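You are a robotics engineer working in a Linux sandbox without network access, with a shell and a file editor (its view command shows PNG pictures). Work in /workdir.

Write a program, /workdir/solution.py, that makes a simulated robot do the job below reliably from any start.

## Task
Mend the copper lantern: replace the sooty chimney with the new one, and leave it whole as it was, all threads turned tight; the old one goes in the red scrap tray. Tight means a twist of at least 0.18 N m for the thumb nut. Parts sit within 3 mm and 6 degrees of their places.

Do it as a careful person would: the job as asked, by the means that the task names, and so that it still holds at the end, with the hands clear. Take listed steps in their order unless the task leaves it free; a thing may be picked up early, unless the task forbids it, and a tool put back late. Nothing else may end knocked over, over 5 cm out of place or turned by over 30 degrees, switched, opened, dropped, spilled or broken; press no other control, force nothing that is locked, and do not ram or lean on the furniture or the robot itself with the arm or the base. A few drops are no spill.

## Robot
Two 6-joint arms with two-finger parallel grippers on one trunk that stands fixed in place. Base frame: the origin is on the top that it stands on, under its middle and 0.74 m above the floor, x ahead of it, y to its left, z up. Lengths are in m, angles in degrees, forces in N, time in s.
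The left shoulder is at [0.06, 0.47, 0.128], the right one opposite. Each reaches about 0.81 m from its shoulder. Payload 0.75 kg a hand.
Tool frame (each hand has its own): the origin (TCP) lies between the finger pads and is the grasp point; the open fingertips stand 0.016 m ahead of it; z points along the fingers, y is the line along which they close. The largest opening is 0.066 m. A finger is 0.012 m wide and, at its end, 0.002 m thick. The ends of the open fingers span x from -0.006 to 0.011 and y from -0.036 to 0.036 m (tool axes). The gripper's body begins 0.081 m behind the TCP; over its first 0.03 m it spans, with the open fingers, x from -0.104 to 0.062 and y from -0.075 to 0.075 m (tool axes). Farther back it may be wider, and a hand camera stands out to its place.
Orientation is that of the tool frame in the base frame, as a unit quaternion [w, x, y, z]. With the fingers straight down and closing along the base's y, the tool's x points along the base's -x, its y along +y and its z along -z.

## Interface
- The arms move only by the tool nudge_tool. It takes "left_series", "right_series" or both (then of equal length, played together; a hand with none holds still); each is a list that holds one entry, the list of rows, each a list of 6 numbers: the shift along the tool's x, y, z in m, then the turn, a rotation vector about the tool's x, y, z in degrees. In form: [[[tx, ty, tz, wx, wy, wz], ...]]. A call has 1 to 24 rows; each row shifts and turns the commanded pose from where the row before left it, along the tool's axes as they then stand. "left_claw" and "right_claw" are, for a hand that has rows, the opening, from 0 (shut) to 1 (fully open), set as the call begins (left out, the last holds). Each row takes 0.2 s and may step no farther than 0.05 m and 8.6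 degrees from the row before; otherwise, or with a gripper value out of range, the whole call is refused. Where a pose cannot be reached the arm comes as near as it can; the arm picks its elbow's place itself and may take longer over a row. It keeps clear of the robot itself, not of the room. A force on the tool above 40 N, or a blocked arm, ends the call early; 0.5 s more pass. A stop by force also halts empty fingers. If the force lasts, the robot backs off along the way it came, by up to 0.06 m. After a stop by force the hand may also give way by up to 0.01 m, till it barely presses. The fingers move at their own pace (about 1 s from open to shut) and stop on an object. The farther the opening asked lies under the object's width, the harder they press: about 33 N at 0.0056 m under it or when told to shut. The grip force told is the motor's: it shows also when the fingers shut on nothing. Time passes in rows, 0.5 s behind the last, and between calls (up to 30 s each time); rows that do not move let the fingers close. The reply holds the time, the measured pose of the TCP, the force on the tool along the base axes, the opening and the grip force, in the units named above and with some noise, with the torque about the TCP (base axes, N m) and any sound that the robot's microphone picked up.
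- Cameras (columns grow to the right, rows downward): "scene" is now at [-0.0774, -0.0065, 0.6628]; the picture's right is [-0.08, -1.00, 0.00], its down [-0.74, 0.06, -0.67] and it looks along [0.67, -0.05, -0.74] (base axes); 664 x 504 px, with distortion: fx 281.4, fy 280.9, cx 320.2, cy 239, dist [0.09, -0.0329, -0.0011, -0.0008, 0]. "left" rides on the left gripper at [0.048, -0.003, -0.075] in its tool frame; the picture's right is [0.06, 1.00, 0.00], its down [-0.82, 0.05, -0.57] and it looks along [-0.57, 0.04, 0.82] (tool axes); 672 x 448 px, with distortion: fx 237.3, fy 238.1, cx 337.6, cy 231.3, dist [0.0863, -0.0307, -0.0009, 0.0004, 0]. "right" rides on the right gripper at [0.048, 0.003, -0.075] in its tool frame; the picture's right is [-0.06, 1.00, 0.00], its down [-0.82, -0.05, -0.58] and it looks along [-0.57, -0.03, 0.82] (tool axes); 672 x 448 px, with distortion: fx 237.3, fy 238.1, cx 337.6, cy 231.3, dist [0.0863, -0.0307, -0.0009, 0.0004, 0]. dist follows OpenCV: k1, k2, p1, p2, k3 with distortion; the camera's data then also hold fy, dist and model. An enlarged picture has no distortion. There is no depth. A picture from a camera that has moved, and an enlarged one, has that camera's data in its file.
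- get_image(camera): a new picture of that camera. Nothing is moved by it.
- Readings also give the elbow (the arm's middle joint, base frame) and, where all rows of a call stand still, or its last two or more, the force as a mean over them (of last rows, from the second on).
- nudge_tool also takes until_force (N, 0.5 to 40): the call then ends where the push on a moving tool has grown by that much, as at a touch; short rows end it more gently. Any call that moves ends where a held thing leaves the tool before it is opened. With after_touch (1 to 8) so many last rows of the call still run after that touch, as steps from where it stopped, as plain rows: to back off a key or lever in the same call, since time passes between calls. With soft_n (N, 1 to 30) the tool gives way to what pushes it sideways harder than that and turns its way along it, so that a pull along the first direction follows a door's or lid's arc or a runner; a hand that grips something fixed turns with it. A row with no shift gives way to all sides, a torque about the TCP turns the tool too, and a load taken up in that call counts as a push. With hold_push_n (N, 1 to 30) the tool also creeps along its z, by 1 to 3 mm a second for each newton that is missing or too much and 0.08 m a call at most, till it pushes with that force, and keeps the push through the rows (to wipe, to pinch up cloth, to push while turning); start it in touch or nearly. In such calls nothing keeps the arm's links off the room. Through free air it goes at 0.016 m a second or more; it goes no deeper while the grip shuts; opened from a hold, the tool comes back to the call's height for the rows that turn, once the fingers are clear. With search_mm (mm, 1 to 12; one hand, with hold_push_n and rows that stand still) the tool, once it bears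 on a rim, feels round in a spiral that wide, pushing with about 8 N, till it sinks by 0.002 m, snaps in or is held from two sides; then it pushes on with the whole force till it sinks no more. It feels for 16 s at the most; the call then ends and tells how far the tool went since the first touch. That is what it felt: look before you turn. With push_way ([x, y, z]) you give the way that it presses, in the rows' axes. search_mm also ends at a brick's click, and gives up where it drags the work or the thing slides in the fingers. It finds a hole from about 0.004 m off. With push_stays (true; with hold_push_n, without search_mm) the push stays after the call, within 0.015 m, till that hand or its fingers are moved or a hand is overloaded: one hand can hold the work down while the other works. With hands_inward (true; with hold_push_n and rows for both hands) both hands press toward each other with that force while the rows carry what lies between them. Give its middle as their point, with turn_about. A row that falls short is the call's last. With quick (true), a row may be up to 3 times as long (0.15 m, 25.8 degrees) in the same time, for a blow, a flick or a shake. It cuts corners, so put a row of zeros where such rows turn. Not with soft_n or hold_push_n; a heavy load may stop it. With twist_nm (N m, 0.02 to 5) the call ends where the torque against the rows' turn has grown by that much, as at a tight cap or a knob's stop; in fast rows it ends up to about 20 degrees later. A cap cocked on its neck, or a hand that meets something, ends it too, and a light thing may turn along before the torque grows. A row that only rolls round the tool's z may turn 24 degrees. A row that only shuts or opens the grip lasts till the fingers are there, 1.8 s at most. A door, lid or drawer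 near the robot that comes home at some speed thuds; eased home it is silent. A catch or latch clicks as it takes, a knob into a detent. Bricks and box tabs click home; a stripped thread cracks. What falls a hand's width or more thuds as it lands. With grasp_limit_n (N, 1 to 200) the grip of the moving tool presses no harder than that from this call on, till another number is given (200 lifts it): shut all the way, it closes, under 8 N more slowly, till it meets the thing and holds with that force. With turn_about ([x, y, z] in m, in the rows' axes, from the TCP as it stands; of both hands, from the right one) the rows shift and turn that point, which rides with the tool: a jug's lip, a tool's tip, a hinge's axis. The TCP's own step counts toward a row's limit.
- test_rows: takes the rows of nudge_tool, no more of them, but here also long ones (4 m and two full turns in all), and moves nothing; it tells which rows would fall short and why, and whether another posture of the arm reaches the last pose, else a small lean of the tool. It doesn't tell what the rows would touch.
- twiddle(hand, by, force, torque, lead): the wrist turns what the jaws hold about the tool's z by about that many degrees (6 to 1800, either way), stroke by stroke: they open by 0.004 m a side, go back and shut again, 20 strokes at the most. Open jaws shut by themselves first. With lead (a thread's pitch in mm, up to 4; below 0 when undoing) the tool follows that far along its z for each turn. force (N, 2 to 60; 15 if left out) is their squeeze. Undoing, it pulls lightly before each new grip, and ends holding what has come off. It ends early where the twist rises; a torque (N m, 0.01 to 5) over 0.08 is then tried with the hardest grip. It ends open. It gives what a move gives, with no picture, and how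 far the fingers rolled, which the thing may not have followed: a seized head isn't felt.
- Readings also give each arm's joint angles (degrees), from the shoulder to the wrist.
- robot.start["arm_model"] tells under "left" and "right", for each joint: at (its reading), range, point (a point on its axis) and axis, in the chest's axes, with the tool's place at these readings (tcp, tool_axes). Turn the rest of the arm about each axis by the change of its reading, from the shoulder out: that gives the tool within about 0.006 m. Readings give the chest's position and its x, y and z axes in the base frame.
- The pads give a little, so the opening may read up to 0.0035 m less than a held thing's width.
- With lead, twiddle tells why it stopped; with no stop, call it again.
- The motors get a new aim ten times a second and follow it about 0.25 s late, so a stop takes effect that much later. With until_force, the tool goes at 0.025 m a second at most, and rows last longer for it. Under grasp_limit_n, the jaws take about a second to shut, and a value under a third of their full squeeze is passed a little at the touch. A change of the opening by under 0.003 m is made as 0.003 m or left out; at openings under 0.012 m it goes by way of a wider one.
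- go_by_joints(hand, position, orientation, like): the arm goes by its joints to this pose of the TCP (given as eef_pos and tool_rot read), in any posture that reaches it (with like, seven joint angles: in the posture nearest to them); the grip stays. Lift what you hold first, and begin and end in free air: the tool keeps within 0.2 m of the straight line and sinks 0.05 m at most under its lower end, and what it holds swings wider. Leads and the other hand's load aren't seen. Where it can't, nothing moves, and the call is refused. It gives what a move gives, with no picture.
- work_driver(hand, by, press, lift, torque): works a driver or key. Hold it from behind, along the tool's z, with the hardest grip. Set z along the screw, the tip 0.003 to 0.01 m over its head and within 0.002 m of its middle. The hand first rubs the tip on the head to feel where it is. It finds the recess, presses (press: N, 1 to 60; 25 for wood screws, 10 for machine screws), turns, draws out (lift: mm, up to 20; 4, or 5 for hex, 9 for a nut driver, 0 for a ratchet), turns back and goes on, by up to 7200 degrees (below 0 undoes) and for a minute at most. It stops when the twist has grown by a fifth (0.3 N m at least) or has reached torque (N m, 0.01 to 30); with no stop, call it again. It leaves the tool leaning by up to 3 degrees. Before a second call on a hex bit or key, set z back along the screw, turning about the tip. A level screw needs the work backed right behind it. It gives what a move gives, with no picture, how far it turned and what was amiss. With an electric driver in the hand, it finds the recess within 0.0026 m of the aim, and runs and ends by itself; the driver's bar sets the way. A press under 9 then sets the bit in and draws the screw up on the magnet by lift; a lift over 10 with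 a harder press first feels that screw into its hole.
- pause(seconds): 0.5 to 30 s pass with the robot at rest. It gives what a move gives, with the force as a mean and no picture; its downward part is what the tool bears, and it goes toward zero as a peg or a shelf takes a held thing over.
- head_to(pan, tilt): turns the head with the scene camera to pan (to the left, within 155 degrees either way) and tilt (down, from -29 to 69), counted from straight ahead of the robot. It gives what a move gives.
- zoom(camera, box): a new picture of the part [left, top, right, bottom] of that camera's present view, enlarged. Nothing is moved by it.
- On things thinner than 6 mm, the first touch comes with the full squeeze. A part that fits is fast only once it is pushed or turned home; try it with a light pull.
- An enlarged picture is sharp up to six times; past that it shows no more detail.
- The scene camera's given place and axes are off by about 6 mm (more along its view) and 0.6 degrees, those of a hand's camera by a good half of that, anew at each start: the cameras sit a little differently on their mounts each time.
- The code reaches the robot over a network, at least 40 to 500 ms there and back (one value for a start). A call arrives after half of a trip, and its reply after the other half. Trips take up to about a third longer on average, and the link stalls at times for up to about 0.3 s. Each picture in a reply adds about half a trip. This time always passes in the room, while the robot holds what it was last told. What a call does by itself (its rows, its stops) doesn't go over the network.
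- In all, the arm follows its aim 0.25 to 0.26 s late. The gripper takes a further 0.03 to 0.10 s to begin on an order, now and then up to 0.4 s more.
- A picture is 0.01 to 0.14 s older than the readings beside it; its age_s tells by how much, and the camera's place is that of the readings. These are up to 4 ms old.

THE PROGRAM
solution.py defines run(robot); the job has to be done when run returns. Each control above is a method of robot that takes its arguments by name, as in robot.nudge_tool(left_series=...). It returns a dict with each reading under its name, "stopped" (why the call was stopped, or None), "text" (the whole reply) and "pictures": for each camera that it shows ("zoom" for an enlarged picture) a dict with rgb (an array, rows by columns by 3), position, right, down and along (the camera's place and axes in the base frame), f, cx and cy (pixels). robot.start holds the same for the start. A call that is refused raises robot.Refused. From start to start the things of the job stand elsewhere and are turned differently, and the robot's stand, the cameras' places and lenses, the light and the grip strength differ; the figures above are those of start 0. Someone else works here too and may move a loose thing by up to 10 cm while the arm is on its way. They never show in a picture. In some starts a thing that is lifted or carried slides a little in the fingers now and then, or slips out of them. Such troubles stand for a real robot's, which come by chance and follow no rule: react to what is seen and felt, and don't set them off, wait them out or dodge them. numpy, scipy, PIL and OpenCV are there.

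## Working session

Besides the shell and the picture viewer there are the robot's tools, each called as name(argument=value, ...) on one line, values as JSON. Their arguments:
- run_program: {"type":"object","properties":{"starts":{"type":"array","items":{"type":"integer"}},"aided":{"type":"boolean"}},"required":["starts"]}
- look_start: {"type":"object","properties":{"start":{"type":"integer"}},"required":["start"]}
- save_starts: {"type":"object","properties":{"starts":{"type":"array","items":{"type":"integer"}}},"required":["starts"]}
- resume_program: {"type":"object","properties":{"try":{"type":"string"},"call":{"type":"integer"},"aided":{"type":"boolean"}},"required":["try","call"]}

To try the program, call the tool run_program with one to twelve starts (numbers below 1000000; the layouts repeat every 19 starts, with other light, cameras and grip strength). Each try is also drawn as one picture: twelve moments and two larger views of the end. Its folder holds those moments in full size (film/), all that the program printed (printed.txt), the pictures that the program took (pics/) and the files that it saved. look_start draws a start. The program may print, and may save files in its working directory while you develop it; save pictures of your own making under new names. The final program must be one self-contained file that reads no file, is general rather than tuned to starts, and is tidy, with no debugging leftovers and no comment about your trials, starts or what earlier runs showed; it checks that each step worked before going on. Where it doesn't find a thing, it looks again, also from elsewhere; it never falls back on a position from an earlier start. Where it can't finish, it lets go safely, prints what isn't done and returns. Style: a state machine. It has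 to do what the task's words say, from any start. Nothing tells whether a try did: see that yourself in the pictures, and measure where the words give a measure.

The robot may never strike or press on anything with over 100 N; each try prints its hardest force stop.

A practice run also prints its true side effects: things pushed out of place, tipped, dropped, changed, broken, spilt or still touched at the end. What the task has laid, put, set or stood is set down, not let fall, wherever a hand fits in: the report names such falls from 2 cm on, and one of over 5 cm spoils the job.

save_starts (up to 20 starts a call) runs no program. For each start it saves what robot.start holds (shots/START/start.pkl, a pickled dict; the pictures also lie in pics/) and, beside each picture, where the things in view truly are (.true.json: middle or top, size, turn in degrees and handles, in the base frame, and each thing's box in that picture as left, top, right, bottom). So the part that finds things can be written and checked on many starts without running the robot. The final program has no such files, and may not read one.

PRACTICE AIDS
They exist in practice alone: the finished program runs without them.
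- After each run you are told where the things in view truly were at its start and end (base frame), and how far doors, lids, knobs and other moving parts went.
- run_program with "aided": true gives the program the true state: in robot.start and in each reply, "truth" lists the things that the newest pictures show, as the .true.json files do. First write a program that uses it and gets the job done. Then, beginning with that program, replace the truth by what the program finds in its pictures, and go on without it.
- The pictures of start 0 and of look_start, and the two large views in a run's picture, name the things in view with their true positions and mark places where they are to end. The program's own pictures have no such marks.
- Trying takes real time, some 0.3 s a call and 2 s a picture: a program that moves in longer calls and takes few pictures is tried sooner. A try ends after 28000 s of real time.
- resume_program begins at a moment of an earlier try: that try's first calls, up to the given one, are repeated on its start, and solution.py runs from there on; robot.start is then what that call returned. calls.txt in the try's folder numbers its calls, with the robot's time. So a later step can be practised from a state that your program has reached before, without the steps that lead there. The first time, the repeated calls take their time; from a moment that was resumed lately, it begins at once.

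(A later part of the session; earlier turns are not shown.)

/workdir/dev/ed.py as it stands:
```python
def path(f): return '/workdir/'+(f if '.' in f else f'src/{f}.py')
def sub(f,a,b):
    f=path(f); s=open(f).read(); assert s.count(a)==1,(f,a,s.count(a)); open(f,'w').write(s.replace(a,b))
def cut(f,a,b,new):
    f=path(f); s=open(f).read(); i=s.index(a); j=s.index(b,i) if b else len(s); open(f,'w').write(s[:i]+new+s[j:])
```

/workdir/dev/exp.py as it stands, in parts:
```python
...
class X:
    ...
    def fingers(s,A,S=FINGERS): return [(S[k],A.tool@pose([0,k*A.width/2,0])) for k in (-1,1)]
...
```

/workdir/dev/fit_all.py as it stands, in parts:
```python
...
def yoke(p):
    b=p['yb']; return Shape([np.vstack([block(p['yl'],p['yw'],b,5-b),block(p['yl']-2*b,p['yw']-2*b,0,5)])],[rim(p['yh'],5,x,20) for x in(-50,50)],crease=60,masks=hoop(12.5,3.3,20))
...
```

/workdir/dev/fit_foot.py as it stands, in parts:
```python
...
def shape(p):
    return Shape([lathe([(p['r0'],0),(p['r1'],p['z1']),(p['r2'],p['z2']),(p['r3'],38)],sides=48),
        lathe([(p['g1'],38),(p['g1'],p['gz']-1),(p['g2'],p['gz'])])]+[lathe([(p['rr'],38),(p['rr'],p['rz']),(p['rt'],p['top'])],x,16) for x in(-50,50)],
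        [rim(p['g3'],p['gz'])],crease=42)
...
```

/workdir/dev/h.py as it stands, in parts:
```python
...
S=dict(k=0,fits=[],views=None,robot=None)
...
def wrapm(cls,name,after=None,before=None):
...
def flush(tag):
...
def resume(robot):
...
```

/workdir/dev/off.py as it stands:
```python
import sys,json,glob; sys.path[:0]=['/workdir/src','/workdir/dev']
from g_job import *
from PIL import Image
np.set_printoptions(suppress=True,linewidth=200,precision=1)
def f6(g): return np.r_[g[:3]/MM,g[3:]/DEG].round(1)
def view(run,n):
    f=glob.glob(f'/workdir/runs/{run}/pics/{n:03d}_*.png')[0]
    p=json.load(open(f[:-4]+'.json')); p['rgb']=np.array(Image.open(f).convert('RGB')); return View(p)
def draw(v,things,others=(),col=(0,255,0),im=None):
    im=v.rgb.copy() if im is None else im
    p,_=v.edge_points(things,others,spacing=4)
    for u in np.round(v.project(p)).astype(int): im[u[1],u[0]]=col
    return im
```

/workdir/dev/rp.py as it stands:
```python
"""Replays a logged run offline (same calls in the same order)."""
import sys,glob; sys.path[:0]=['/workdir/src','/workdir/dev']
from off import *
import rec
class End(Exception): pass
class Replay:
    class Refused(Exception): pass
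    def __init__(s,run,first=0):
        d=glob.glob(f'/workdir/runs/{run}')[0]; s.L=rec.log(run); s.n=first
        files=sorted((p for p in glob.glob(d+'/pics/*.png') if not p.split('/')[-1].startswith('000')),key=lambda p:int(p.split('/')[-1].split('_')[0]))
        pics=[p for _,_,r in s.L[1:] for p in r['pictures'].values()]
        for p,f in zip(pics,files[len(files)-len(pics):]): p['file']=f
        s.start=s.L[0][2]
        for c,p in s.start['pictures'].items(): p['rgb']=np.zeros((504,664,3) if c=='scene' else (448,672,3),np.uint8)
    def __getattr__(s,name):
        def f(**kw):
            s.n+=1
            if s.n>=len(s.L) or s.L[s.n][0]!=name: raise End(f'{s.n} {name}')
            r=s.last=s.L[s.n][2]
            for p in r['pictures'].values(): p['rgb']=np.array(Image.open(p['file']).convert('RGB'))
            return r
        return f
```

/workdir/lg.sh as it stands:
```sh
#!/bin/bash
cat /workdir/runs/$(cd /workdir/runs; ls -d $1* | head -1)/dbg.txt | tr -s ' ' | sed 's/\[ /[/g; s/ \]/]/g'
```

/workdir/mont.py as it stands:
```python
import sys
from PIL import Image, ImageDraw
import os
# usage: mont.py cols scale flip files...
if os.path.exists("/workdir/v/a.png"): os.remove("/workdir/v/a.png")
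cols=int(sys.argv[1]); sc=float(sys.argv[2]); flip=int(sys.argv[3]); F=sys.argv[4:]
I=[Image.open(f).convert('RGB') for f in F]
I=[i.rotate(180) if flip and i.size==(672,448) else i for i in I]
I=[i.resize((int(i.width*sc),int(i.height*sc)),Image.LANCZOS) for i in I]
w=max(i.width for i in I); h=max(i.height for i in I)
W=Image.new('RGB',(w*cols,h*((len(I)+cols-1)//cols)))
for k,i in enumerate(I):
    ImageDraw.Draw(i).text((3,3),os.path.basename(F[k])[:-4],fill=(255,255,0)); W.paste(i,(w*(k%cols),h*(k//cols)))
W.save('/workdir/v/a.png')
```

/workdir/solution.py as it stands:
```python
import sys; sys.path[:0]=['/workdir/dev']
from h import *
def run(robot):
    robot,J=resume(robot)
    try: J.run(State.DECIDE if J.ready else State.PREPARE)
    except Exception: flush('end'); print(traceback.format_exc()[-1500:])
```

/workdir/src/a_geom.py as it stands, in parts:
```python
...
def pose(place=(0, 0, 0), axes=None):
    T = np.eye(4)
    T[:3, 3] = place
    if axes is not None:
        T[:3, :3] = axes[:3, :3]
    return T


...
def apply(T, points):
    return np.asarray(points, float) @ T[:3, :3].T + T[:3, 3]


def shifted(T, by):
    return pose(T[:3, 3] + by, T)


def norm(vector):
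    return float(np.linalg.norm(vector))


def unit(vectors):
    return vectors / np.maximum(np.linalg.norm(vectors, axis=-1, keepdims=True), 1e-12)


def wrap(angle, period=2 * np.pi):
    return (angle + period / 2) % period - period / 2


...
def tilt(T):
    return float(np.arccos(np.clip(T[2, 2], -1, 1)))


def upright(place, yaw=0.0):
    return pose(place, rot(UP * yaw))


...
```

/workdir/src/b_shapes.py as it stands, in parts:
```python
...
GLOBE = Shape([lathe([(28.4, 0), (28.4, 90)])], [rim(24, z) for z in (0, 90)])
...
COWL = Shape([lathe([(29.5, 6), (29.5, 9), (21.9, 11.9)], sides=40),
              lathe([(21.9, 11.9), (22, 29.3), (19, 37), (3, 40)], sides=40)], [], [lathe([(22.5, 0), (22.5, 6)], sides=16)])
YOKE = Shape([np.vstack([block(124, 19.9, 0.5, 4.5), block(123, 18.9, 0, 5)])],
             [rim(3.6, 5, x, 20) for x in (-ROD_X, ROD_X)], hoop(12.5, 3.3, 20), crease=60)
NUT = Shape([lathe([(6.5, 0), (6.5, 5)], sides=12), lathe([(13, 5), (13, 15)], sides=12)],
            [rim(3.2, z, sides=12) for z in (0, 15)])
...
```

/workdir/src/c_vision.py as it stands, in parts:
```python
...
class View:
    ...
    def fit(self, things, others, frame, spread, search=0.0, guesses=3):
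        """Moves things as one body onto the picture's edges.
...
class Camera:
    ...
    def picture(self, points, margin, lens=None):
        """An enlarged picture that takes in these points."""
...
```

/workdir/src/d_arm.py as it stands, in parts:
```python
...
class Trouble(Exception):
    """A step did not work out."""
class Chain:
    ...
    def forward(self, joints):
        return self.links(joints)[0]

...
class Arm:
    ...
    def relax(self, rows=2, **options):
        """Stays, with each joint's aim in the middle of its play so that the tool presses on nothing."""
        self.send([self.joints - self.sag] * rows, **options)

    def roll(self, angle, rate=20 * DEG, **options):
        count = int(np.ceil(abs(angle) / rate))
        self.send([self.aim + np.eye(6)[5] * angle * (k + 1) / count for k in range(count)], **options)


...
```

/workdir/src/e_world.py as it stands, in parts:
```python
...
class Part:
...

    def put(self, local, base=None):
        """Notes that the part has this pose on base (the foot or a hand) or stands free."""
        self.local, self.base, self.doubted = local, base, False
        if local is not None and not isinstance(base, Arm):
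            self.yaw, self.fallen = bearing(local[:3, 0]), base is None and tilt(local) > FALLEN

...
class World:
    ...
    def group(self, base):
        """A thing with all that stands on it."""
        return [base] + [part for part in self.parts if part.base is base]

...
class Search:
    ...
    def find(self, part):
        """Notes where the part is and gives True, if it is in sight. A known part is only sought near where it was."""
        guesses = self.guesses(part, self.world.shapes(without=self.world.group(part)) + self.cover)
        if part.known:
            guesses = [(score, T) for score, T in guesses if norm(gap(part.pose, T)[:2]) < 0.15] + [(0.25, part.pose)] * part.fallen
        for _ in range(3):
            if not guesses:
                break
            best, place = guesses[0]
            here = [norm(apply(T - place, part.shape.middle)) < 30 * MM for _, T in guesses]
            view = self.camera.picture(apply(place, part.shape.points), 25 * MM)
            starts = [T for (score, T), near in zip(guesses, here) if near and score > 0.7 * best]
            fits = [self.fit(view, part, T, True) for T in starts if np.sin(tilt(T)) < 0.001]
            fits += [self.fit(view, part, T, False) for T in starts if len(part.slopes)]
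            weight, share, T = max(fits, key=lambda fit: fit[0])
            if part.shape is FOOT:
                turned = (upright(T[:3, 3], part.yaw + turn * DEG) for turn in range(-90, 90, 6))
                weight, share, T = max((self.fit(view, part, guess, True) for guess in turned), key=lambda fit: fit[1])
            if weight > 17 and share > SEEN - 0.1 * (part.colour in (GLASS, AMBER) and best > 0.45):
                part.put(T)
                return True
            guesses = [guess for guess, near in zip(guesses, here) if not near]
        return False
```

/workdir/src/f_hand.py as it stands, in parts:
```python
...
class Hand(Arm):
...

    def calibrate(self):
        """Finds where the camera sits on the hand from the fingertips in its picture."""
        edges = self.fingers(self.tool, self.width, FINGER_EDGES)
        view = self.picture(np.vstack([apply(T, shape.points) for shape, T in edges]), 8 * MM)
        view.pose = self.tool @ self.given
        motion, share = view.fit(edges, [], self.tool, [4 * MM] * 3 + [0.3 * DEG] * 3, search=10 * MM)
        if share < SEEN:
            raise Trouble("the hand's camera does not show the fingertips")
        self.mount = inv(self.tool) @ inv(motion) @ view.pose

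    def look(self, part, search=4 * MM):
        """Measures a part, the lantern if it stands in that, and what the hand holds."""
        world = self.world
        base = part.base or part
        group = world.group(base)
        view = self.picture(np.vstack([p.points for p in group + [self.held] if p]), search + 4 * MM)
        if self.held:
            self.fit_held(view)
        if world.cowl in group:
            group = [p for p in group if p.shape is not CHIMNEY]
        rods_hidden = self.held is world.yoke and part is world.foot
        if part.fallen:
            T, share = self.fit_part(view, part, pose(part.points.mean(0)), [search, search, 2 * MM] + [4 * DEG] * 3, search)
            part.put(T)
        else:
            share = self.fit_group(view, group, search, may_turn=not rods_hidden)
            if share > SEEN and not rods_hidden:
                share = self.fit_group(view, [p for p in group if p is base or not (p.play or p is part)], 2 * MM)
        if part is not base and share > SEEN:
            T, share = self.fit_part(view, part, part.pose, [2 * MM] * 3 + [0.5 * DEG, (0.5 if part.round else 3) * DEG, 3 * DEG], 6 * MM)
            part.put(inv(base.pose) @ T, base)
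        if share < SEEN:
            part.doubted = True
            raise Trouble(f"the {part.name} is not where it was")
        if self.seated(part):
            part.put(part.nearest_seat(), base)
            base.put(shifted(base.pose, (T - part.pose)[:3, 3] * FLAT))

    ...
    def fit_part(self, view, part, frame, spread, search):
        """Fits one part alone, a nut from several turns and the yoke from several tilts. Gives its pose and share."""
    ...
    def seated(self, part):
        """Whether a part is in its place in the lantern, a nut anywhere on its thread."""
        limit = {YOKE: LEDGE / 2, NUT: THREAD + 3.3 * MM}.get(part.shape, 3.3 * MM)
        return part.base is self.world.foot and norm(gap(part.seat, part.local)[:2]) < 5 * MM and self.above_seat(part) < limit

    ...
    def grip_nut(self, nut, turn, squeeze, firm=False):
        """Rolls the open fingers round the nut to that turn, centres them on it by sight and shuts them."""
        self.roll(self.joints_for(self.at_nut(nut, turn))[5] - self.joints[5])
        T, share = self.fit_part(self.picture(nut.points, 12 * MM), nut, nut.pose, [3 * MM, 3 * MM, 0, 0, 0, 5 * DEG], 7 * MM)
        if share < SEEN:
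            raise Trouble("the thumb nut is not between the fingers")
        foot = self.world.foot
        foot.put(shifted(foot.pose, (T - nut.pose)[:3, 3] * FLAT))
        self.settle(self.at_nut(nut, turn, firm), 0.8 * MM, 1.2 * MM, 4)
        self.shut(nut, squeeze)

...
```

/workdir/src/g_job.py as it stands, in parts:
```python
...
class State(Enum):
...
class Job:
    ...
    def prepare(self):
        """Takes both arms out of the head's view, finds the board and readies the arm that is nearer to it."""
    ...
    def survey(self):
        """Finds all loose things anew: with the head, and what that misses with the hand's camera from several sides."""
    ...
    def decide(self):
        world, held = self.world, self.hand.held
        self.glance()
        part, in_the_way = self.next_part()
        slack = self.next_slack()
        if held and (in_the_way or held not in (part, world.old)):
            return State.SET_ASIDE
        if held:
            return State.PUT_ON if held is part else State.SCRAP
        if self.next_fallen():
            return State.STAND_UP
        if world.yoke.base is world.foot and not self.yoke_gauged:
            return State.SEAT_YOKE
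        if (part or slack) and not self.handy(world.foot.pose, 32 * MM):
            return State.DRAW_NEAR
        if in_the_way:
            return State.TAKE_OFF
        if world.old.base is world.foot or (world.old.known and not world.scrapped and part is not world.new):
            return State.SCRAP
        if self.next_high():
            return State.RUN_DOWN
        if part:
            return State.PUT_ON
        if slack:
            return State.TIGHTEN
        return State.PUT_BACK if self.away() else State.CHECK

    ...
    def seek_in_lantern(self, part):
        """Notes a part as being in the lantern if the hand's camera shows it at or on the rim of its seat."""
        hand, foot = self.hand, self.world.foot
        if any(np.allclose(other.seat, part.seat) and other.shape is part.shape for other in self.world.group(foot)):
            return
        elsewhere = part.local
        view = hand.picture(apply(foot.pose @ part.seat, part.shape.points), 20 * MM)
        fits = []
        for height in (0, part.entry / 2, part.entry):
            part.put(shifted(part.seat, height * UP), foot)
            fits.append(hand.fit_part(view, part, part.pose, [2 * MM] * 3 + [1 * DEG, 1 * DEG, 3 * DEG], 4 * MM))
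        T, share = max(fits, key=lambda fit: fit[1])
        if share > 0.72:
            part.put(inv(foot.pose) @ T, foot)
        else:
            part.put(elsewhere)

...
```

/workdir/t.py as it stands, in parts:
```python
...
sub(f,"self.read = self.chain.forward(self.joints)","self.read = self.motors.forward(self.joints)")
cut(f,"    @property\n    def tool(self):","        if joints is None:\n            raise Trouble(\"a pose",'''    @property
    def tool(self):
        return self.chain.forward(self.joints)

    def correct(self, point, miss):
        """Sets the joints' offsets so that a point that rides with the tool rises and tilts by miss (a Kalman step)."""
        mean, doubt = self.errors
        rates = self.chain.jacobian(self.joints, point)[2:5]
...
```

```bash
cd /workdir && cat > /tmp/e.py <<'E'
import sys; sys.path[:0]=['/workdir/dev']
from ed import *
cut('f_hand','    def calibrate(self):','    def look(self','''    def calibrate(self):
        """Finds where the camera sits on the hand from the fingertips in its picture, against another background if need be."""
        fits = []
        for turn in (0, 60, -120):
            self.roll(turn * DEG)
            edges = self.fingers(self.tool, self.width, FINGER_EDGES)
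            view = self.picture(np.vstack([apply(T, shape.points) for shape, T in edges]), 10 * MM)
            view.pose = self.tool @ self.given
            for guess in (pose(view.pose[:3, 2] * depth * MM) for depth in (0, -3, 3, -6, 6, -9, 9)):
                motion, share = view.fit([(shape, guess @ T) for shape, T in edges], [], guess @ self.tool,
                                         [4 * MM] * 3 + [0.3 * DEG] * 3, search=12 * MM)
                fits.append((share, inv(motion @ guess @ self.tool) @ view.pose))
            share, self.mount = max(fits, key=lambda fit: fit[0])
            if share > 0.95:
                return
        if share < 0.8:
            raise Trouble("the hand's camera does not show the fingertips")

''')
sub('e_world','''            here = [norm(apply(T - place, part.shape.middle)) < 30 * MM for _, T in guesses]
''','''            ray = unit(apply(place, part.shape.middle) - self.view.pose[:3, 3])
            here = [norm(np.cross(ray, apply(T - place, part.shape.middle))) < 25 * MM for _, T in guesses]
''')
sub('f_hand','nut, nut.pose, [3 * MM, 3 * MM, 0, 0, 0, 5 * DEG], 7 * MM)','nut, nut.pose, [3 * MM] * 3 + [0, 0, 5 * DEG], 7 * MM)')
E
python /tmp/e.py && cat > /tmp/a.py <<'E'
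import sys,time; sys.path[:0]=['/workdir/dev']
from rp import *
for run in ('041_start71','041_start40','041_start126'):
    R=Replay(run); J=Job(R); t=time.time()
    try: J.prepare(); print(f6(gap(J.hand.given,J.hand.mount)),time.time()-t); J.survey()
    except End as e: print(e)
    print([(p.name,(p.pose[:3,3]/MM).round(),round(tilt(p.pose)/DEG)) for p in J.world.parts[:3]],(J.hand.chain.offsets/DEG).round(1))
E
python /tmp/a.py
```

```text
[ 5.8  0.7 -6.   0.2 -0.4 -0.3] 0.7001760005950928
[('lantern', array([297., -41.,  10.]), 0), ('scrap tray', array([531.,  47.,  10.]), 0), ('new chimney', array([364.,  83.,  10.]), 0)] [ 0.   0.1  0.1 -1.5 -0.9  0. ]
[ 4.2  0.1 -1.3 -0.1 -0.4  0.5] 0.7604358196258545
[('lantern', array([334., -15.,  10.]), 0), ('scrap tray', array([485.,  63.,  10.]), 0), ('new chimney', array([370., 127.,  10.]), 0)] [ 0.   0.1  0.1 -4.8  1.4 -0. ]
[-3.6  5.8  6.4 -0.2  0.   0.1] 0.7775154113769531
[('lantern', array([339.,  -2.,  10.]), 0), ('scrap tray', array([563.,  86.,  10.]), 0), ('new chimney', array([439.,  90.,  10.]), 0)] [ 0.  -0.2 -0.2  0.5 -2.9 -0. ]
```

```bash
cd /workdir && cat > /tmp/e.py <<'E'
import sys; sys.path[:0]=['/workdir/dev']
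from ed import *
sub('e_world','''    def put(self, local, base=None):''','''    @property
    def askew(self):
        """Whether a part on the lantern lies beside its seat or across it."""
        miss = gap(self.seat, self.local)
        return norm(miss[:2]) > 5 * MM or not self.round and abs(wrap(miss[5], np.pi)) > 8 * DEG

    def put(self, local, base=None):''')
sub('f_hand','norm(gap(part.seat, part.local)[:2]) < 5 * MM and self.above_seat','not part.askew and self.above_seat')
sub('g_job','world.yoke.base is world.foot and not self.yoke_gauged:','world.yoke.base is world.foot and not (self.yoke_gauged or world.yoke.askew):')
cut('g_job','''        """Notes a part as being in the lantern if''','        T, share = max(fits, key=lambda fit: fit[1])\n        if share > 0.72','''        """Notes a part as being on the lantern if the hand's camera shows it in its seat or askew on top of that."""
        hand, foot = self.hand, self.world.foot
        if any(np.allclose(other.seat, part.seat) and other.shape is part.shape for other in self.world.group(foot)):
            return
        elsewhere = part.local
        guesses = [shifted(part.seat, height * UP) for height in (0, part.entry / 2, part.entry)]
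        guesses += [part.seat @ upright([0, 0, 0], turn * DEG) for turn in range(10, 180, 10) if not part.round]
        view = hand.picture(np.vstack([apply(foot.pose @ guess, part.shape.points) for guess in guesses]), 20 * MM)
        fits = []
        for guess in guesses:
            part.put(guess, foot)
            fits.append(hand.fit_part(view, part, part.pose, [4 * MM] * 3 + [3 * DEG] * 3, 12 * MM))
''')
E
python /tmp/e.py && cat > gremlin2.py <<'E'
import sys; sys.path[:0]=['/workdir/dev']
from h import *
G=dict(doom=None,n=0)
def picked(A,r,part,grasp):
    lo,hi={NUT:(52,75),YOKE:(8,90)}.get(part.shape,(8,75))
    G['doom']=G['rng'].uniform(lo,hi)*MM if A.held and not part.fallen and G['rng'].random()<(.1 if G.get('last') is part else G['p'].get(part.shape,.6)) else None
wrapm(Hand,'pick_up',picked)
follow=Arm.follow
def spoil(A,track,**o):
    if A.held and G['doom'] is not None and traceback.extract_stack()[-2].name=='sweep':
        P=np.array([(A.chain.forward(j)@A.held.local)[:2,3] for j in [A.joints]+list(track)]); d=np.linalg.norm(P-A.world.foot.pose[:2,3],axis=1)-G['doom']
        c=np.flatnonzero(d[:-1]*d[1:]<0)
        if len(c):
            k=int(c[0]); J=[A.joints]+list(track); G['doom']=None
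            follow(A,list(track[:k])+[J[k]+(J[k+1]-J[k])*d[k]/(d[k]-d[k+1])],**o)
            G['last']=p=A.held; G['n']+=1
            print('GREMLIN',p.name,((inv(A.world.foot.pose)@p.pose)[:3,3]/MM).round(),'tilt',round(tilt(p.pose)/DEG))
            A.relax(3,opening=A.width+6*MM); A.relax(5,opening=0)
            raise Trouble(f"gremlin {G['n']}")
    follow(A,track,**o)
Arm.follow=spoil
def run(robot):
    G.update(doom=None,n=0,rng=np.random.default_rng(int(robot.start['pictures']['scene']['rgb'].sum())),p={NUT:.2,YOKE:.3,COWL:.4,GLOBE:.5})
    robot,J=resume(robot); S['most']=16
    def stop(): raise AssertionError('enough')
    J.__class__.run_down=lambda J:stop()
    try: J.run(State.DECIDE if J.ready else State.PREPARE)
    except Exception: flush('end'); print(traceback.format_exc()[-1500:])
E
cp gremlin2.py solution.py; echo 1500 > dev/limit; cp -r src src_042; cat gr.sh; python -c "
import sys; sys.path[:0]=['src']; import g_job"
```

```text
#!/bin/bash
# drops of a gremlin run
for d in /workdir/runs/$1*; do n=$(basename $d); echo "== $n"; /workdir/lg.sh $n | awk '
/^GREMLIN/ {name=($2=="thumb")?"nut":$2; printf "\n%s", $0; k=0; next}
/^FIND/ {if (name!="" && index($0,name) && k<'${2:-5}') {k++; s=$0; sub(/FIND /,"",s); printf " | %s", s}; next}
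/^(GATHER|UNLOADED)/ {k=0; printf " | %s", $0; next}
/^[A-Z_]+: / {if ($0 !~ /gremlin/ && $0!=last) printf " | %s", substr($0,1,70); last=$0}
/^Assert|Error/ {printf " | %s", $0}' | sed -E 's/thumb nut|chimney//g; s/ True//g; s/\.( |\])/\1/g; s/  +/ /g; s/GREMLIN/G/'; echo; done
```

run_program(starts=[128,129,130,131,132,133,134,135,136,137,138,139], aided=true)

```text
start 128: the simulator could not run this start; take another

start 129: the simulator could not run this start; take another

start 130: the program ran to its end; ended at 945 s after 565 calls; force stops 0; side effects: ln chimney old was dropped, not set down; picture: runs/042_start130/film.png
truly, at the start (base frame, m): new chimney middle [0.4, 0.077, 0.046], turned 149.0 degrees; ribbed amber globe middle [0.255, -0.071, 0.093], turned 45.0 degrees; copper cowl middle [0.255, -0.071, 0.152], turned 45.0 degrees; brass yoke middle [0.255, -0.071, 0.189], turned 45.0 degrees; thumb nut middle [0.219, -0.106, 0.184], turned 45.0 degrees; thumb nut middle [0.29, -0.035, 0.184], turned 45.0 degrees; sooty chimney middle [0.255, -0.071, 0.084], turned 45.0 degrees; scrap top [0.481, 0.014, 0.014], turned 45.0 degrees; lantern foot middle [0.255, -0.071, 0.1], turned 45.0 degrees; grey work board middle [0.283, -0.099, 0.005], turned 45.0 degrees; red scrap tray middle [0.481, 0.014, 0.023], turned 45.0 degrees; lantern leaflet middle [0.304, 0.408, 0.133], turned 45.0 degrees
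truly, at the end (base frame, m): new chimney middle [0.4, 0.077, 0.046], turned 149.0 degrees; ribbed amber globe middle [0.09, -0.267, 0.055], turned 33.0 degrees; copper cowl middle [0.402, -0.15, 0.03], turned 28.0 degrees; brass yoke middle [0.202, -0.271, 0.027], turned 50.0 degrees; thumb nut middle [0.118, -0.171, 0.018], turned 5.0 degrees; thumb nut middle [0.329, -0.227, 0.018], turned 72.0 degrees; sooty chimney middle [0.09, -0.029, 0.022], turned -119.0 degrees; scrap top [0.481, 0.014, 0.014], turned 45.0 degrees; lantern leaflet middle [0.304, 0.408, 0.133], turned 45.0 degrees

start 131: the program ran to its end; ended at 1504 s after 905 calls; force stops 0; side effects: none; picture: runs/042_start131/film.png
truly, at the start (base frame, m): new chimney middle [0.281, 0.088, 0.046], turned -122.0 degrees; ribbed amber globe middle [0.255, -0.071, 0.093], turned 45.0 degrees; copper cowl middle [0.255, -0.071, 0.152], turned 45.0 degrees; brass yoke middle [0.255, -0.071, 0.189], turned 45.0 degrees; thumb nut middle [0.219, -0.106, 0.184], turned 45.0 degrees; thumb nut middle [0.29, -0.035, 0.184], turned 45.0 degrees; sooty chimney middle [0.255, -0.071, 0.084], turned 45.0 degrees; scrap top [0.42, 0.028, 0.014], turned 148.0 degrees; lantern leaflet middle [0.276, 0.358, 0.133], turned 39.0 degrees
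truly, at the end (base frame, m): new chimney middle [0.255, -0.07, 0.084], turned -56.0 degrees; ribbed amber globe middle [0.256, -0.071, 0.093], turned 43.0 degrees; copper cowl middle [0.455, -0.172, 0.029], turned 57.0 degrees; brass yoke middle [0.206, -0.267, 0.027], turned 55.0 degrees; thumb nut middle [0.119, -0.166, 0.018], turned 0.0 degrees; thumb nut middle [0.331, -0.224, 0.018], turned -35.0 degrees; sooty chimney middle [0.397, 0.034, 0.05], turned -18.0 degrees; scrap top [0.42, 0.028, 0.014], turned 148.0 degrees; lantern leaflet middle [0.276, 0.358, 0.133], turned 39.0 degrees

start 132: the program ran to its end; ended at 621 s after 395 calls; force stops 0; side effects: ln cowl on the floor; picture: runs/042_start132/film.png
truly, at the start (base frame, m): new chimney middle [0.322, 0.027, 0.046], turned 7.0 degrees; ribbed amber globe middle [0.255, -0.071, 0.093], turned 45.0 degrees; copper cowl middle [0.255, -0.071, 0.152], turned 45.0 degrees; brass yoke middle [0.255, -0.071, 0.189], turned 45.0 degrees; thumb nut middle [0.219, -0.106, 0.184], turned 45.0 degrees; thumb nut middle [0.29, -0.035, 0.184], turned 45.0 degrees; sooty chimney middle [0.255, -0.071, 0.084], turned 45.0 degrees; scrap top [0.481, 0.014, 0.014], turned 45.0 degrees; lantern leaflet middle [0.296, 0.406, 0.133], turned 47.0 degrees
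truly, at the end (base frame, m): new chimney middle [0.322, 0.027, 0.046], turned 7.0 degrees; ribbed amber globe middle [0.255, -0.07, 0.093], turned 45.0 degrees; copper cowl middle [1.827, -1.13, -0.72], turned -54.0 degrees; brass yoke middle [0.214, -0.26, 0.027], turned 55.0 degrees; thumb nut middle [0.121, -0.168, 0.018], turned 0.0 degrees; thumb nut middle [0.34, -0.216, 0.018], turned -36.0 degrees; sooty chimney middle [0.255, -0.07, 0.084], turned 45.0 degrees; scrap top [0.481, 0.014, 0.014], turned 45.0 degrees; lantern leaflet middle [0.296, 0.406, 0.133], turned 47.0 degrees

start 133: the program ran to its end; ended at 892 s after 546 calls; force stops 0; side effects: ln cowl on the floor; ln fount was pushed out of place; picture: runs/042_start133/film.png
truly, at the start (base frame, m): new chimney middle [0.379, 0.052, 0.046], turned -1.0 degrees; ribbed amber globe middle [0.29, -0.035, 0.093], turned 45.0 degrees; copper cowl middle [0.29, -0.035, 0.152], turned 45.0 degrees; brass yoke middle [0.29, -0.035, 0.189], turned 45.0 degrees; thumb nut middle [0.255, -0.071, 0.184], turned 45.0 degrees; thumb nut middle [0.325, 0.0, 0.184], turned 45.0 degrees; sooty chimney middle [0.29, -0.035, 0.084], turned 45.0 degrees; scrap top [0.417, 0.212, 0.014], turned 143.0 degrees; lantern foot middle [0.29, -0.035, 0.1], turned 45.0 degrees; red scrap tray middle [0.417, 0.212, 0.023], turned 143.0 degrees; lantern leaflet middle [0.328, 0.397, 0.133], turned 43.0 degrees; grey work board middle [0.318, -0.064, 0.005], turned 45.0 degrees
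truly, at the end (base frame, m): new chimney middle [0.379, 0.052, 0.046], turned 0.0 degrees; ribbed amber globe middle [0.243, -0.076, 0.093], turned 39.0 degrees; copper cowl middle [1.26, -1.27, -0.716], turned 118.0 degrees; brass yoke middle [0.207, -0.269, 0.027], turned 54.0 degrees; thumb nut middle [0.112, -0.177, 0.017], turned -22.0 degrees; thumb nut middle [0.334, -0.228, 0.018], turned -168.0 degrees; sooty chimney middle [0.244, -0.076, 0.084], turned 38.0 degrees; scrap top [0.417, 0.212, 0.014], turned 143.0 degrees; lantern leaflet middle [0.328, 0.397, 0.133], turned 43.0 degrees

start 134: the simulator could not run this start; take another

start 135: the program ran to its end; ended at 764 s after 498 calls; force stops 0; side effects: ln fount was pushed out of place; ln chimney old was dropped, not set down; picture: runs/042_start135/film.png
truly, at the start (base frame, m): new chimney middle [0.355, 0.147, 0.046], turned -8.0 degrees; ribbed amber globe middle [0.325, 0.0, 0.093], turned 45.0 degrees; copper cowl middle [0.325, 0.0, 0.152], turned 45.0 degrees; brass yoke middle [0.325, 0.0, 0.189], turned 45.0 degrees; thumb nut middle [0.29, -0.035, 0.184], turned 45.0 degrees; thumb nut middle [0.361, 0.035, 0.184], turned 45.0 degrees; sooty chimney middle [0.325, 0.0, 0.084], turned 45.0 degrees; scrap top [0.479, 0.076, 0.014], turned -16.0 degrees; lantern foot middle [0.325, 0.0, 0.1], turned 45.0 degrees; lantern leaflet middle [0.358, 0.442, 0.133], turned 46.0 degrees; red scrap tray middle [0.479, 0.076, 0.023], turned -16.0 degrees; grey work board middle [0.354, -0.028, 0.005], turned 45.0 degrees
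truly, at the end (base frame, m): new chimney middle [0.355, 0.147, 0.046], turned -8.0 degrees; ribbed amber globe middle [0.192, -0.2, 0.055], turned 15.0 degrees; copper cowl middle [0.119, -0.15, 0.03], turned 62.0 degrees; brass yoke middle [0.423, -0.069, 0.027], turned 48.0 degrees; thumb nut middle [0.255, -0.241, 0.017], turned -33.0 degrees; thumb nut middle [0.34, -0.218, 0.017], turned -37.0 degrees; sooty chimney middle [0.386, -0.051, 0.025], turned -10.0 degrees; scrap top [0.479, 0.076, 0.014], turned -16.0 degrees; lantern leaflet middle [0.358, 0.442, 0.133], turned 46.0 degrees

start 136: the program ran to its end; ended at 718 s after 487 calls; force stops 0; side effects: none; picture: runs/042_start136/film.png
truly, at the start (base frame, m): new chimney middle [0.232, 0.058, 0.046], turned 8.0 degrees; ribbed amber globe middle [0.255, -0.071, 0.093], turned 45.0 degrees; copper cowl middle [0.255, -0.071, 0.152], turned 45.0 degrees; brass yoke middle [0.255, -0.071, 0.189], turned 45.0 degrees; thumb nut middle [0.219, -0.106, 0.184], turned 45.0 degrees; thumb nut middle [0.29, -0.035, 0.184], turned 45.0 degrees; sooty chimney middle [0.255, -0.071, 0.084], turned 45.0 degrees; scrap top [0.416, 0.033, 0.014], turned 23.0 degrees; lantern leaflet middle [0.313, 0.351, 0.133], turned 49.0 degrees; lantern foot middle [0.255, -0.071, 0.1], turned 45.0 degrees; grey work board middle [0.283, -0.099, 0.005], turned 45.0 degrees; red scrap tray middle [0.416, 0.033, 0.023], turned 23.0 degrees
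truly, at the end (base frame, m): new chimney middle [0.232, 0.058, 0.046], turned 8.0 degrees; ribbed amber globe middle [0.146, 0.069, 0.028], turned -171.0 degrees; copper cowl middle [0.185, -0.229, 0.03], turned 30.0 degrees; brass yoke middle [0.333, -0.198, 0.021], turned 19.0 degrees; thumb nut middle [0.112, -0.157, 0.018], turned -5.0 degrees; thumb nut middle [0.334, -0.231, 0.018], turned -34.0 degrees; sooty chimney middle [0.255, -0.071, 0.084], turned 43.0 degrees; scrap top [0.416, 0.033, 0.014], turned 23.0 degrees; lantern leaflet middle [0.313, 0.351, 0.133], turned 49.0 degrees

start 137: the program ran to its end; ended at 808 s after 426 calls; force stops 0; side effects: ln fount was pushed out of place; picture: runs/042_start137/film.png
truly, at the start (base frame, m): new chimney middle [0.4, 0.071, 0.046], turned 49.0 degrees; ribbed amber globe middle [0.325, 0.0, 0.093], turned 45.0 degrees; copper cowl middle [0.325, 0.0, 0.152], turned 45.0 degrees; brass yoke middle [0.325, 0.0, 0.189], turned 45.0 degrees; thumb nut middle [0.29, -0.035, 0.184], turned 45.0 degrees; thumb nut middle [0.361, 0.035, 0.184], turned 45.0 degrees; sooty chimney middle [0.325, 0.0, 0.084], turned 45.0 degrees; scrap top [0.552, 0.085, 0.014], turned 45.0 degrees; lantern foot middle [0.325, 0.0, 0.1], turned 45.0 degrees; grey work board middle [0.354, -0.028, 0.005], turned 45.0 degrees; red scrap tray middle [0.552, 0.085, 0.023], turned 45.0 degrees
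truly, at the end (base frame, m): new chimney middle [0.4, 0.07, 0.046], turned 50.0 degrees; ribbed amber globe middle [0.26, -0.08, 0.093], turned 44.0 degrees; copper cowl middle [0.26, -0.08, 0.152], turned 44.0 degrees; brass yoke middle [0.259, -0.082, 0.191], turned 44.0 degrees; thumb nut middle [0.06, -0.355, 0.01], turned 29.0 degrees; thumb nut middle [0.325, -0.219, 0.018], turned -35.0 degrees; sooty chimney middle [0.261, -0.08, 0.084], turned 44.0 degrees; scrap top [0.551, 0.085, 0.014], turned 45.0 degrees; lantern leaflet middle [0.29, 0.581, 0.133], turned 113.0 degrees

start 138: the simulator could not run this start; take another

start 139: the program ran to its end; ended at 1517 s after 979 calls; force stops 1, the hardest at 45 N; side effects: ln globe is still touched; picture: runs/042_start139/film.png
truly, at the start (base frame, m): new chimney middle [0.39, 0.066, 0.046], turned 75.0 degrees; ribbed amber globe middle [0.255, -0.071, 0.093], turned 45.0 degrees; copper cowl middle [0.255, -0.071, 0.152], turned 45.0 degrees; brass yoke middle [0.255, -0.071, 0.189], turned 45.0 degrees; thumb nut middle [0.219, -0.106, 0.184], turned 45.0 degrees; thumb nut middle [0.29, -0.035, 0.184], turned 45.0 degrees; sooty chimney middle [0.255, -0.071, 0.084], turned 45.0 degrees; scrap top [0.481, 0.014, 0.014], turned 45.0 degrees; lantern foot middle [0.255, -0.071, 0.1], turned 45.0 degrees; grey work board middle [0.283, -0.099, 0.005], turned 45.0 degrees; red scrap tray middle [0.481, 0.014, 0.023], turned 45.0 degrees; lantern leaflet middle [0.274, 0.37, 0.133], turned 58.0 degrees
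truly, at the end (base frame, m): new chimney middle [0.255, -0.071, 0.084], turned 159.0 degrees; ribbed amber globe middle [0.063, -0.224, 0.06], turned 83.0 degrees; copper cowl middle [0.412, -0.148, 0.03], turned -159.0 degrees; brass yoke middle [0.219, -0.268, 0.027], turned 54.0 degrees; thumb nut middle [0.117, -0.164, 0.018], turned -10.0 degrees; thumb nut middle [0.341, -0.213, 0.018], turned -108.0 degrees; sooty chimney middle [0.474, -0.006, 0.05], turned 26.0 degrees; scrap top [0.482, 0.015, 0.014], turned 45.0 degrees; lantern foot middle [0.255, -0.07, 0.1], turned 45.0 degrees; grey work board middle [0.283, -0.099, 0.005], turned 45.0 degrees; lantern leaflet middle [0.274, 0.37, 0.133], turned 58.0 degrees
```

```bash
cd /workdir; ./gr.sh 042 3 | cut -c1-900
```

```text
== 042_start130

G [55 -13 190] tilt 0 | head o25 [337 -200 21] t90 true [219 -106 184] t0 [333 -200 23] t90 | hand o29 [328 -196 25] t91 true [219 -106 184] t0 [333 -200 23] t90 | hand o30 [329 -195 26] t91 true [219 -106 184] t0 [333 -200 23] t90 | GATHER lean 37 w 0.025 | UNLOADED [332 -227 12] tilt 13 | head o36 [333 -228 18] t0 true [219 -106 184] t0 [329 -227 18] t0 | hand o40 [326 -222 18] t0 true [219 -106 184] t0 [329 -227 18] t0 | SET_ASIDE: stopped in row 5 (right hand): the held thing left the tool | head o77 [120 -172 18] t0 true [118 -171 18] t0 [329 -227 18] t0 | GATHER globe lean 36 w 0.0554 | UNLOADED globe [90 -268 101] tilt 179 | head o93 [119 -173 18] t0 true [118 -171 18] t0 [329 -227 18] t0 | head o94 [332 -229 18] t0 true [118 -171 18] t0 [329 -227 18] t0
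G sooty [-6 27 98] tilt 0 | head o105 sooty [90 -32 22] t81 true [90 -29 22] t80 | SCRAP: the sooty is not where it was | head o118 sooty [92 -33 17] t101 true [90 -29 22] t80 | head o131 sooty [91 -32 20] t79 true [90 -29 22] t80
== 042_start131

G cowl [27 -67 167] tilt 0 | head o52 cowl False true [456 -171 29] t38 | hand o59 cowl False true [456 -171 29] t38 | hand o60 cowl False true [456 -171 29] t38 | SURVEY: the cowl is nowhere to be seen
G globe [-12 31 115] tilt 1 | SURVEY: the cowl is nowhere to be seen | UNLOAD: the globe does not touch down where it should | SURVEY: stopped in row 9 (right hand): the held thing left the tool; t | head o109 globe [277 -298 55] t0 true [279 -296 55] t0 | hand o118 globe [273 -296 55] t0 true [279 -296 55] t0 | STAND_UP: the cowl is not where it seemed to lie | head o130 globe [278 -298 55] t0 true [279 -296 55] t0 | SCRAP: stopped in row 5 (right hand): the held thing left the tool; th | STAND_UP: the cowl is not where it seemed to lie | PUT_ON: the cowl is not where it was | SURVEY: the cowl is nowhere to be seen | PUT_ON: the cowl is not where it was | SURVEY: the cowl is nowhere to be seen | STAND_UP: the cowl is not where it seemed to lie | AssertionError: time limit
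== 042_start132

G cowl [21 -56 164] tilt 0 | head o50 cowl False true [1827 -1130 -720] t180 | hand o56 cowl False true [1827 -1130 -720] t180 | hand o56 cowl False true [1827 -1130 -720] t180 | SURVEY: the cowl is nowhere to be seen
== 042_start133

G [56 -8 192] tilt 1 | head o32 [366 -219 18] t180 true [204 -108 184] t0 [369 -218 17] t180 | hand o36 [364 -214 18] t180 true [204 -108 184] t0 [369 -218 17] t180 | hand o37 [365 -215 18] t180 true [204 -108 184] t0 [369 -218 17] t180 | GATHER lean 35 w 0.0248 | UNLOADED [336 -218 22] tilt 91 | head o43 [347 -223 23] t91 true [204 -108 184] t0 [350 -223 23] t90 | hand o47 [347 -218 20] t90 true [204 -108 184] t0 [350 -223 23] t90 | hand o48 [347 -219 20] t90 true [204 -108 184] t0 [350 -223 23] t90 | GATHER lean 36 w 0.025 | UNLOADED [331 -224 8] tilt 1 | head o54 [330 -228 18] t0 true [204 -108 184] t0 [334 -228 17] t0 | hand o58 [329 -225 18] t0 true [204 -108 184] t0 [334 -228 17] t0
G cowl [16 -43 153] tilt 0 | head o86 cowl False true [1260 -1270 -716] t110 | hand o92 cowl False true [1260 -1270 -716] t110 | hand o92 cowl False true [1260 -1270 -716] t110 | SURVEY: the cowl is nowhere to be seen
== 042_start135

G sooty [3 -12 81] tilt 1 | head o69 sooty [380 -63 45] t85 true [386 -51 25] t90 | SCRAP: the sooty is not where it was | head o82 sooty [386 -61 38] t86 true [386 -51 25] t90 | head o95 sooty [390 -62 34] t90 true [386 -51 25] t90
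== 042_start136

G yoke [-14 -13 191] tilt 0 | head o47 yoke [342 -199 16] t120 true [333 -198 21] t127 | hand o53 yoke [355 -194 28] t0 true [333 -198 21] t127 | head o54 yoke False true [333 -198 21] t127
G globe [-10 40 151] tilt 1 | head o70 globe False true [146 69 28] t90 | hand o81 globe False true [146 69 28] t90 | hand o83 globe False true [146 69 28] t90 | SURVEY: the globe is nowhere to be seen
== 042_start137

G [-66 -7 193] tilt 0 | head o50 [314 -212 18] t0 true [60 -355 10] t38 [325 -219 18] t0 | head o50 False true [60 -355 10] t38 [325 -219 18] t0 | hand o55 [320 -212 18] t0 true [60 -355 10] t38 [325 -219 18] t0 | SURVEY: the is nowhere to be seen
== 042_start139

G [60 -24 189] tilt 1 | head o25 [406 -83 18] t180 true [219 -106 184] t0 [414 -80 18] t180 | hand o29 [411 -85 20] t176 true [219 -106 184] t0 [414 -80 18] t180 | hand o30 [411 -85 18] t180 true [219 -106 184] t0 [414 -80 18] t180 | GATHER lean 35 w 0.0247 | UNLOADED [336 -216 25] tilt 103 | head o36 [332 -217 23] t91 true [219 -106 184] t0 [336 -214 23] t90 | hand o40 [332 -218 24] t91 true [219 -106 184] t0 [336 -214 23] t90 | hand o41 [333 -218 24] t91 true [219 -106 184] t0 [336 -214 23] t90 | GATHER lean 25 w 0.0251 | UNLOADED [335 -216 14] tilt 38 | head o47 [336 -215 18] t0 true [219 -106 184] t0 [341 -213 18] t0 | hand o51 [336 -218 18] t0 true [219 -106 184] t0 [341 -213 18] t0
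G cowl [12 -29 151] tilt 0 | head o80 cowl [339 -116 30] t0 true [334 -113 31] t177 | hand o87 cowl [329 -117 32] t177 true [334 -113 31] t177 | hand o88 cowl [330 -118 32] t177 true [334 -113 31] t177 | GATHER cowl lean 37 w 0.0581 | UNLOADED cowl [407 -166 41] tilt 109 | head o94 cowl [405 -147 34] t110 true [411 -144 34] t110 | hand o101 cowl [406 -149 34] t109 true [411 -144 34] t110 | hand o102 cowl [406 -149 34] t109 true [411 -144 34] t110 | GATHER cowl lean 35 w 0.0578 | UNLOADED cowl [407 -154 13] tilt 18 | head o108 cowl [405 -151 30] t0 true [412 -148 30] t0 | hand o115 cowl [407 -153 30] t0 true [412 -148 30] t0
G globe [-3 -6 119] tilt 1 | head o123 globe [291 -94 55] t0 true [267 -80 98] t14 | hand o131 globe [293 -36 59] t51 true [267 -80 98] t14 | head o133 globe [290 -93 55] t0 true [267 -80 98] t14 | SCRAP: the sooty is not where it was | SCRAP: the fingers missed the sooty | SCRAP: stopped in row 3 (right hand): the force on the tool passed its | SURVEY: the globe is nowhere to be seen
G new [3 -8 85] tilt 0 | head o222 new [362 -127 58] t50 true [376 -126 46] t133 | hand o232 new [369 -131 48] t47 true [376 -126 46] t133 | hand o233 new [368 -130 47] t47 true [376 -126 46] t133 | GATHER new lean 37 w 0.0312 | UNLOADED new [88 -271 14] tilt 1 | head o238 new [87 -264 46] t0 true [95 -265 46] t180 | hand o248 new [90 -268 46] t0 true [95 -265 46] t180
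G globe [-8 21 124] tilt 0 | AssertionError: time limit
```

```bash
cd /workdir && for s in 130 135; do ./lg.sh 042_start$s | grep -A32 "^GREMLIN sooty" | grep -E "fit|FIND|====" | tail -9 | cut -c1-110; done; python mont.py 4 0.5 0 runs/042_start130/o1{05,11}.jpg runs/042_start135/o0{69,75}.jpg runs/042_start131/o0{52,59}.jpg runs/042_start136/o0{47,53,70,81}.jpg runs/042_start139/o1{23,29}.jpg
```

```text
 fit 107 187 0.91 [-6.1 -0.3 2.7 -0. 0.1 0.]
FIND head o107 cowl True [402 -149 30] t0 true [402 -150 30] t0
 fit 108 177 0.97 [-3.5 2.1 2.7 -0. -0. 0.]
FIND head o108 yoke True [204 -273 28] t0 true [202 -271 27] t0
 fit 109 84 0.96 [-4.5 -1.7 2.1 -23. 28.8 -3.8]
FIND head o109 thumb nut True [119 -172 18] t0 true [118 -171 18] t0 [329 -227 18] t0
 fit 110 67 0.93 [-2.8 -0.6 -0.3 -0. -1.1 -5.4]
FIND head o110 thumb nut True [332 -228 18] t0 true [118 -171 18] t0 [329 -227 18] t0
 fit 111 470 0.86 [1.6 -0.4 0.3 0.1 -0.3 0.3]
 fit 71 241 0.89 [-4.5 1.6 12.8 0.1 -0.6 -1.8]
FIND head o71 cowl True [117 -160 30] t0 true [119 -150 30] t0
 fit 72 90 0.93 [5.2 7.6 1.4 -0.9 -3.5 2.1]
FIND head o72 yoke True [427 -81 28] t0 true [423 -69 27] t0
 fit 73 56 0.94 [-2.3 0.5 2.2 -36.1 2.1 -5.3]
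FIND head o73 thumb nut True [344 -232 18] t0 true [255 -241 17] t0 [340 -218 17] t0
 fit 74 34 0.93 [-0.6 -0. 1.9 -0. -0. 0.]
FIND head o74 thumb nut True [260 -255 18] t0 true [255 -241 17] t0 [340 -218 17] t0
 fit 75 448 0.87 [0.5 1.2 -0. 0.1 -0. -3.]
```

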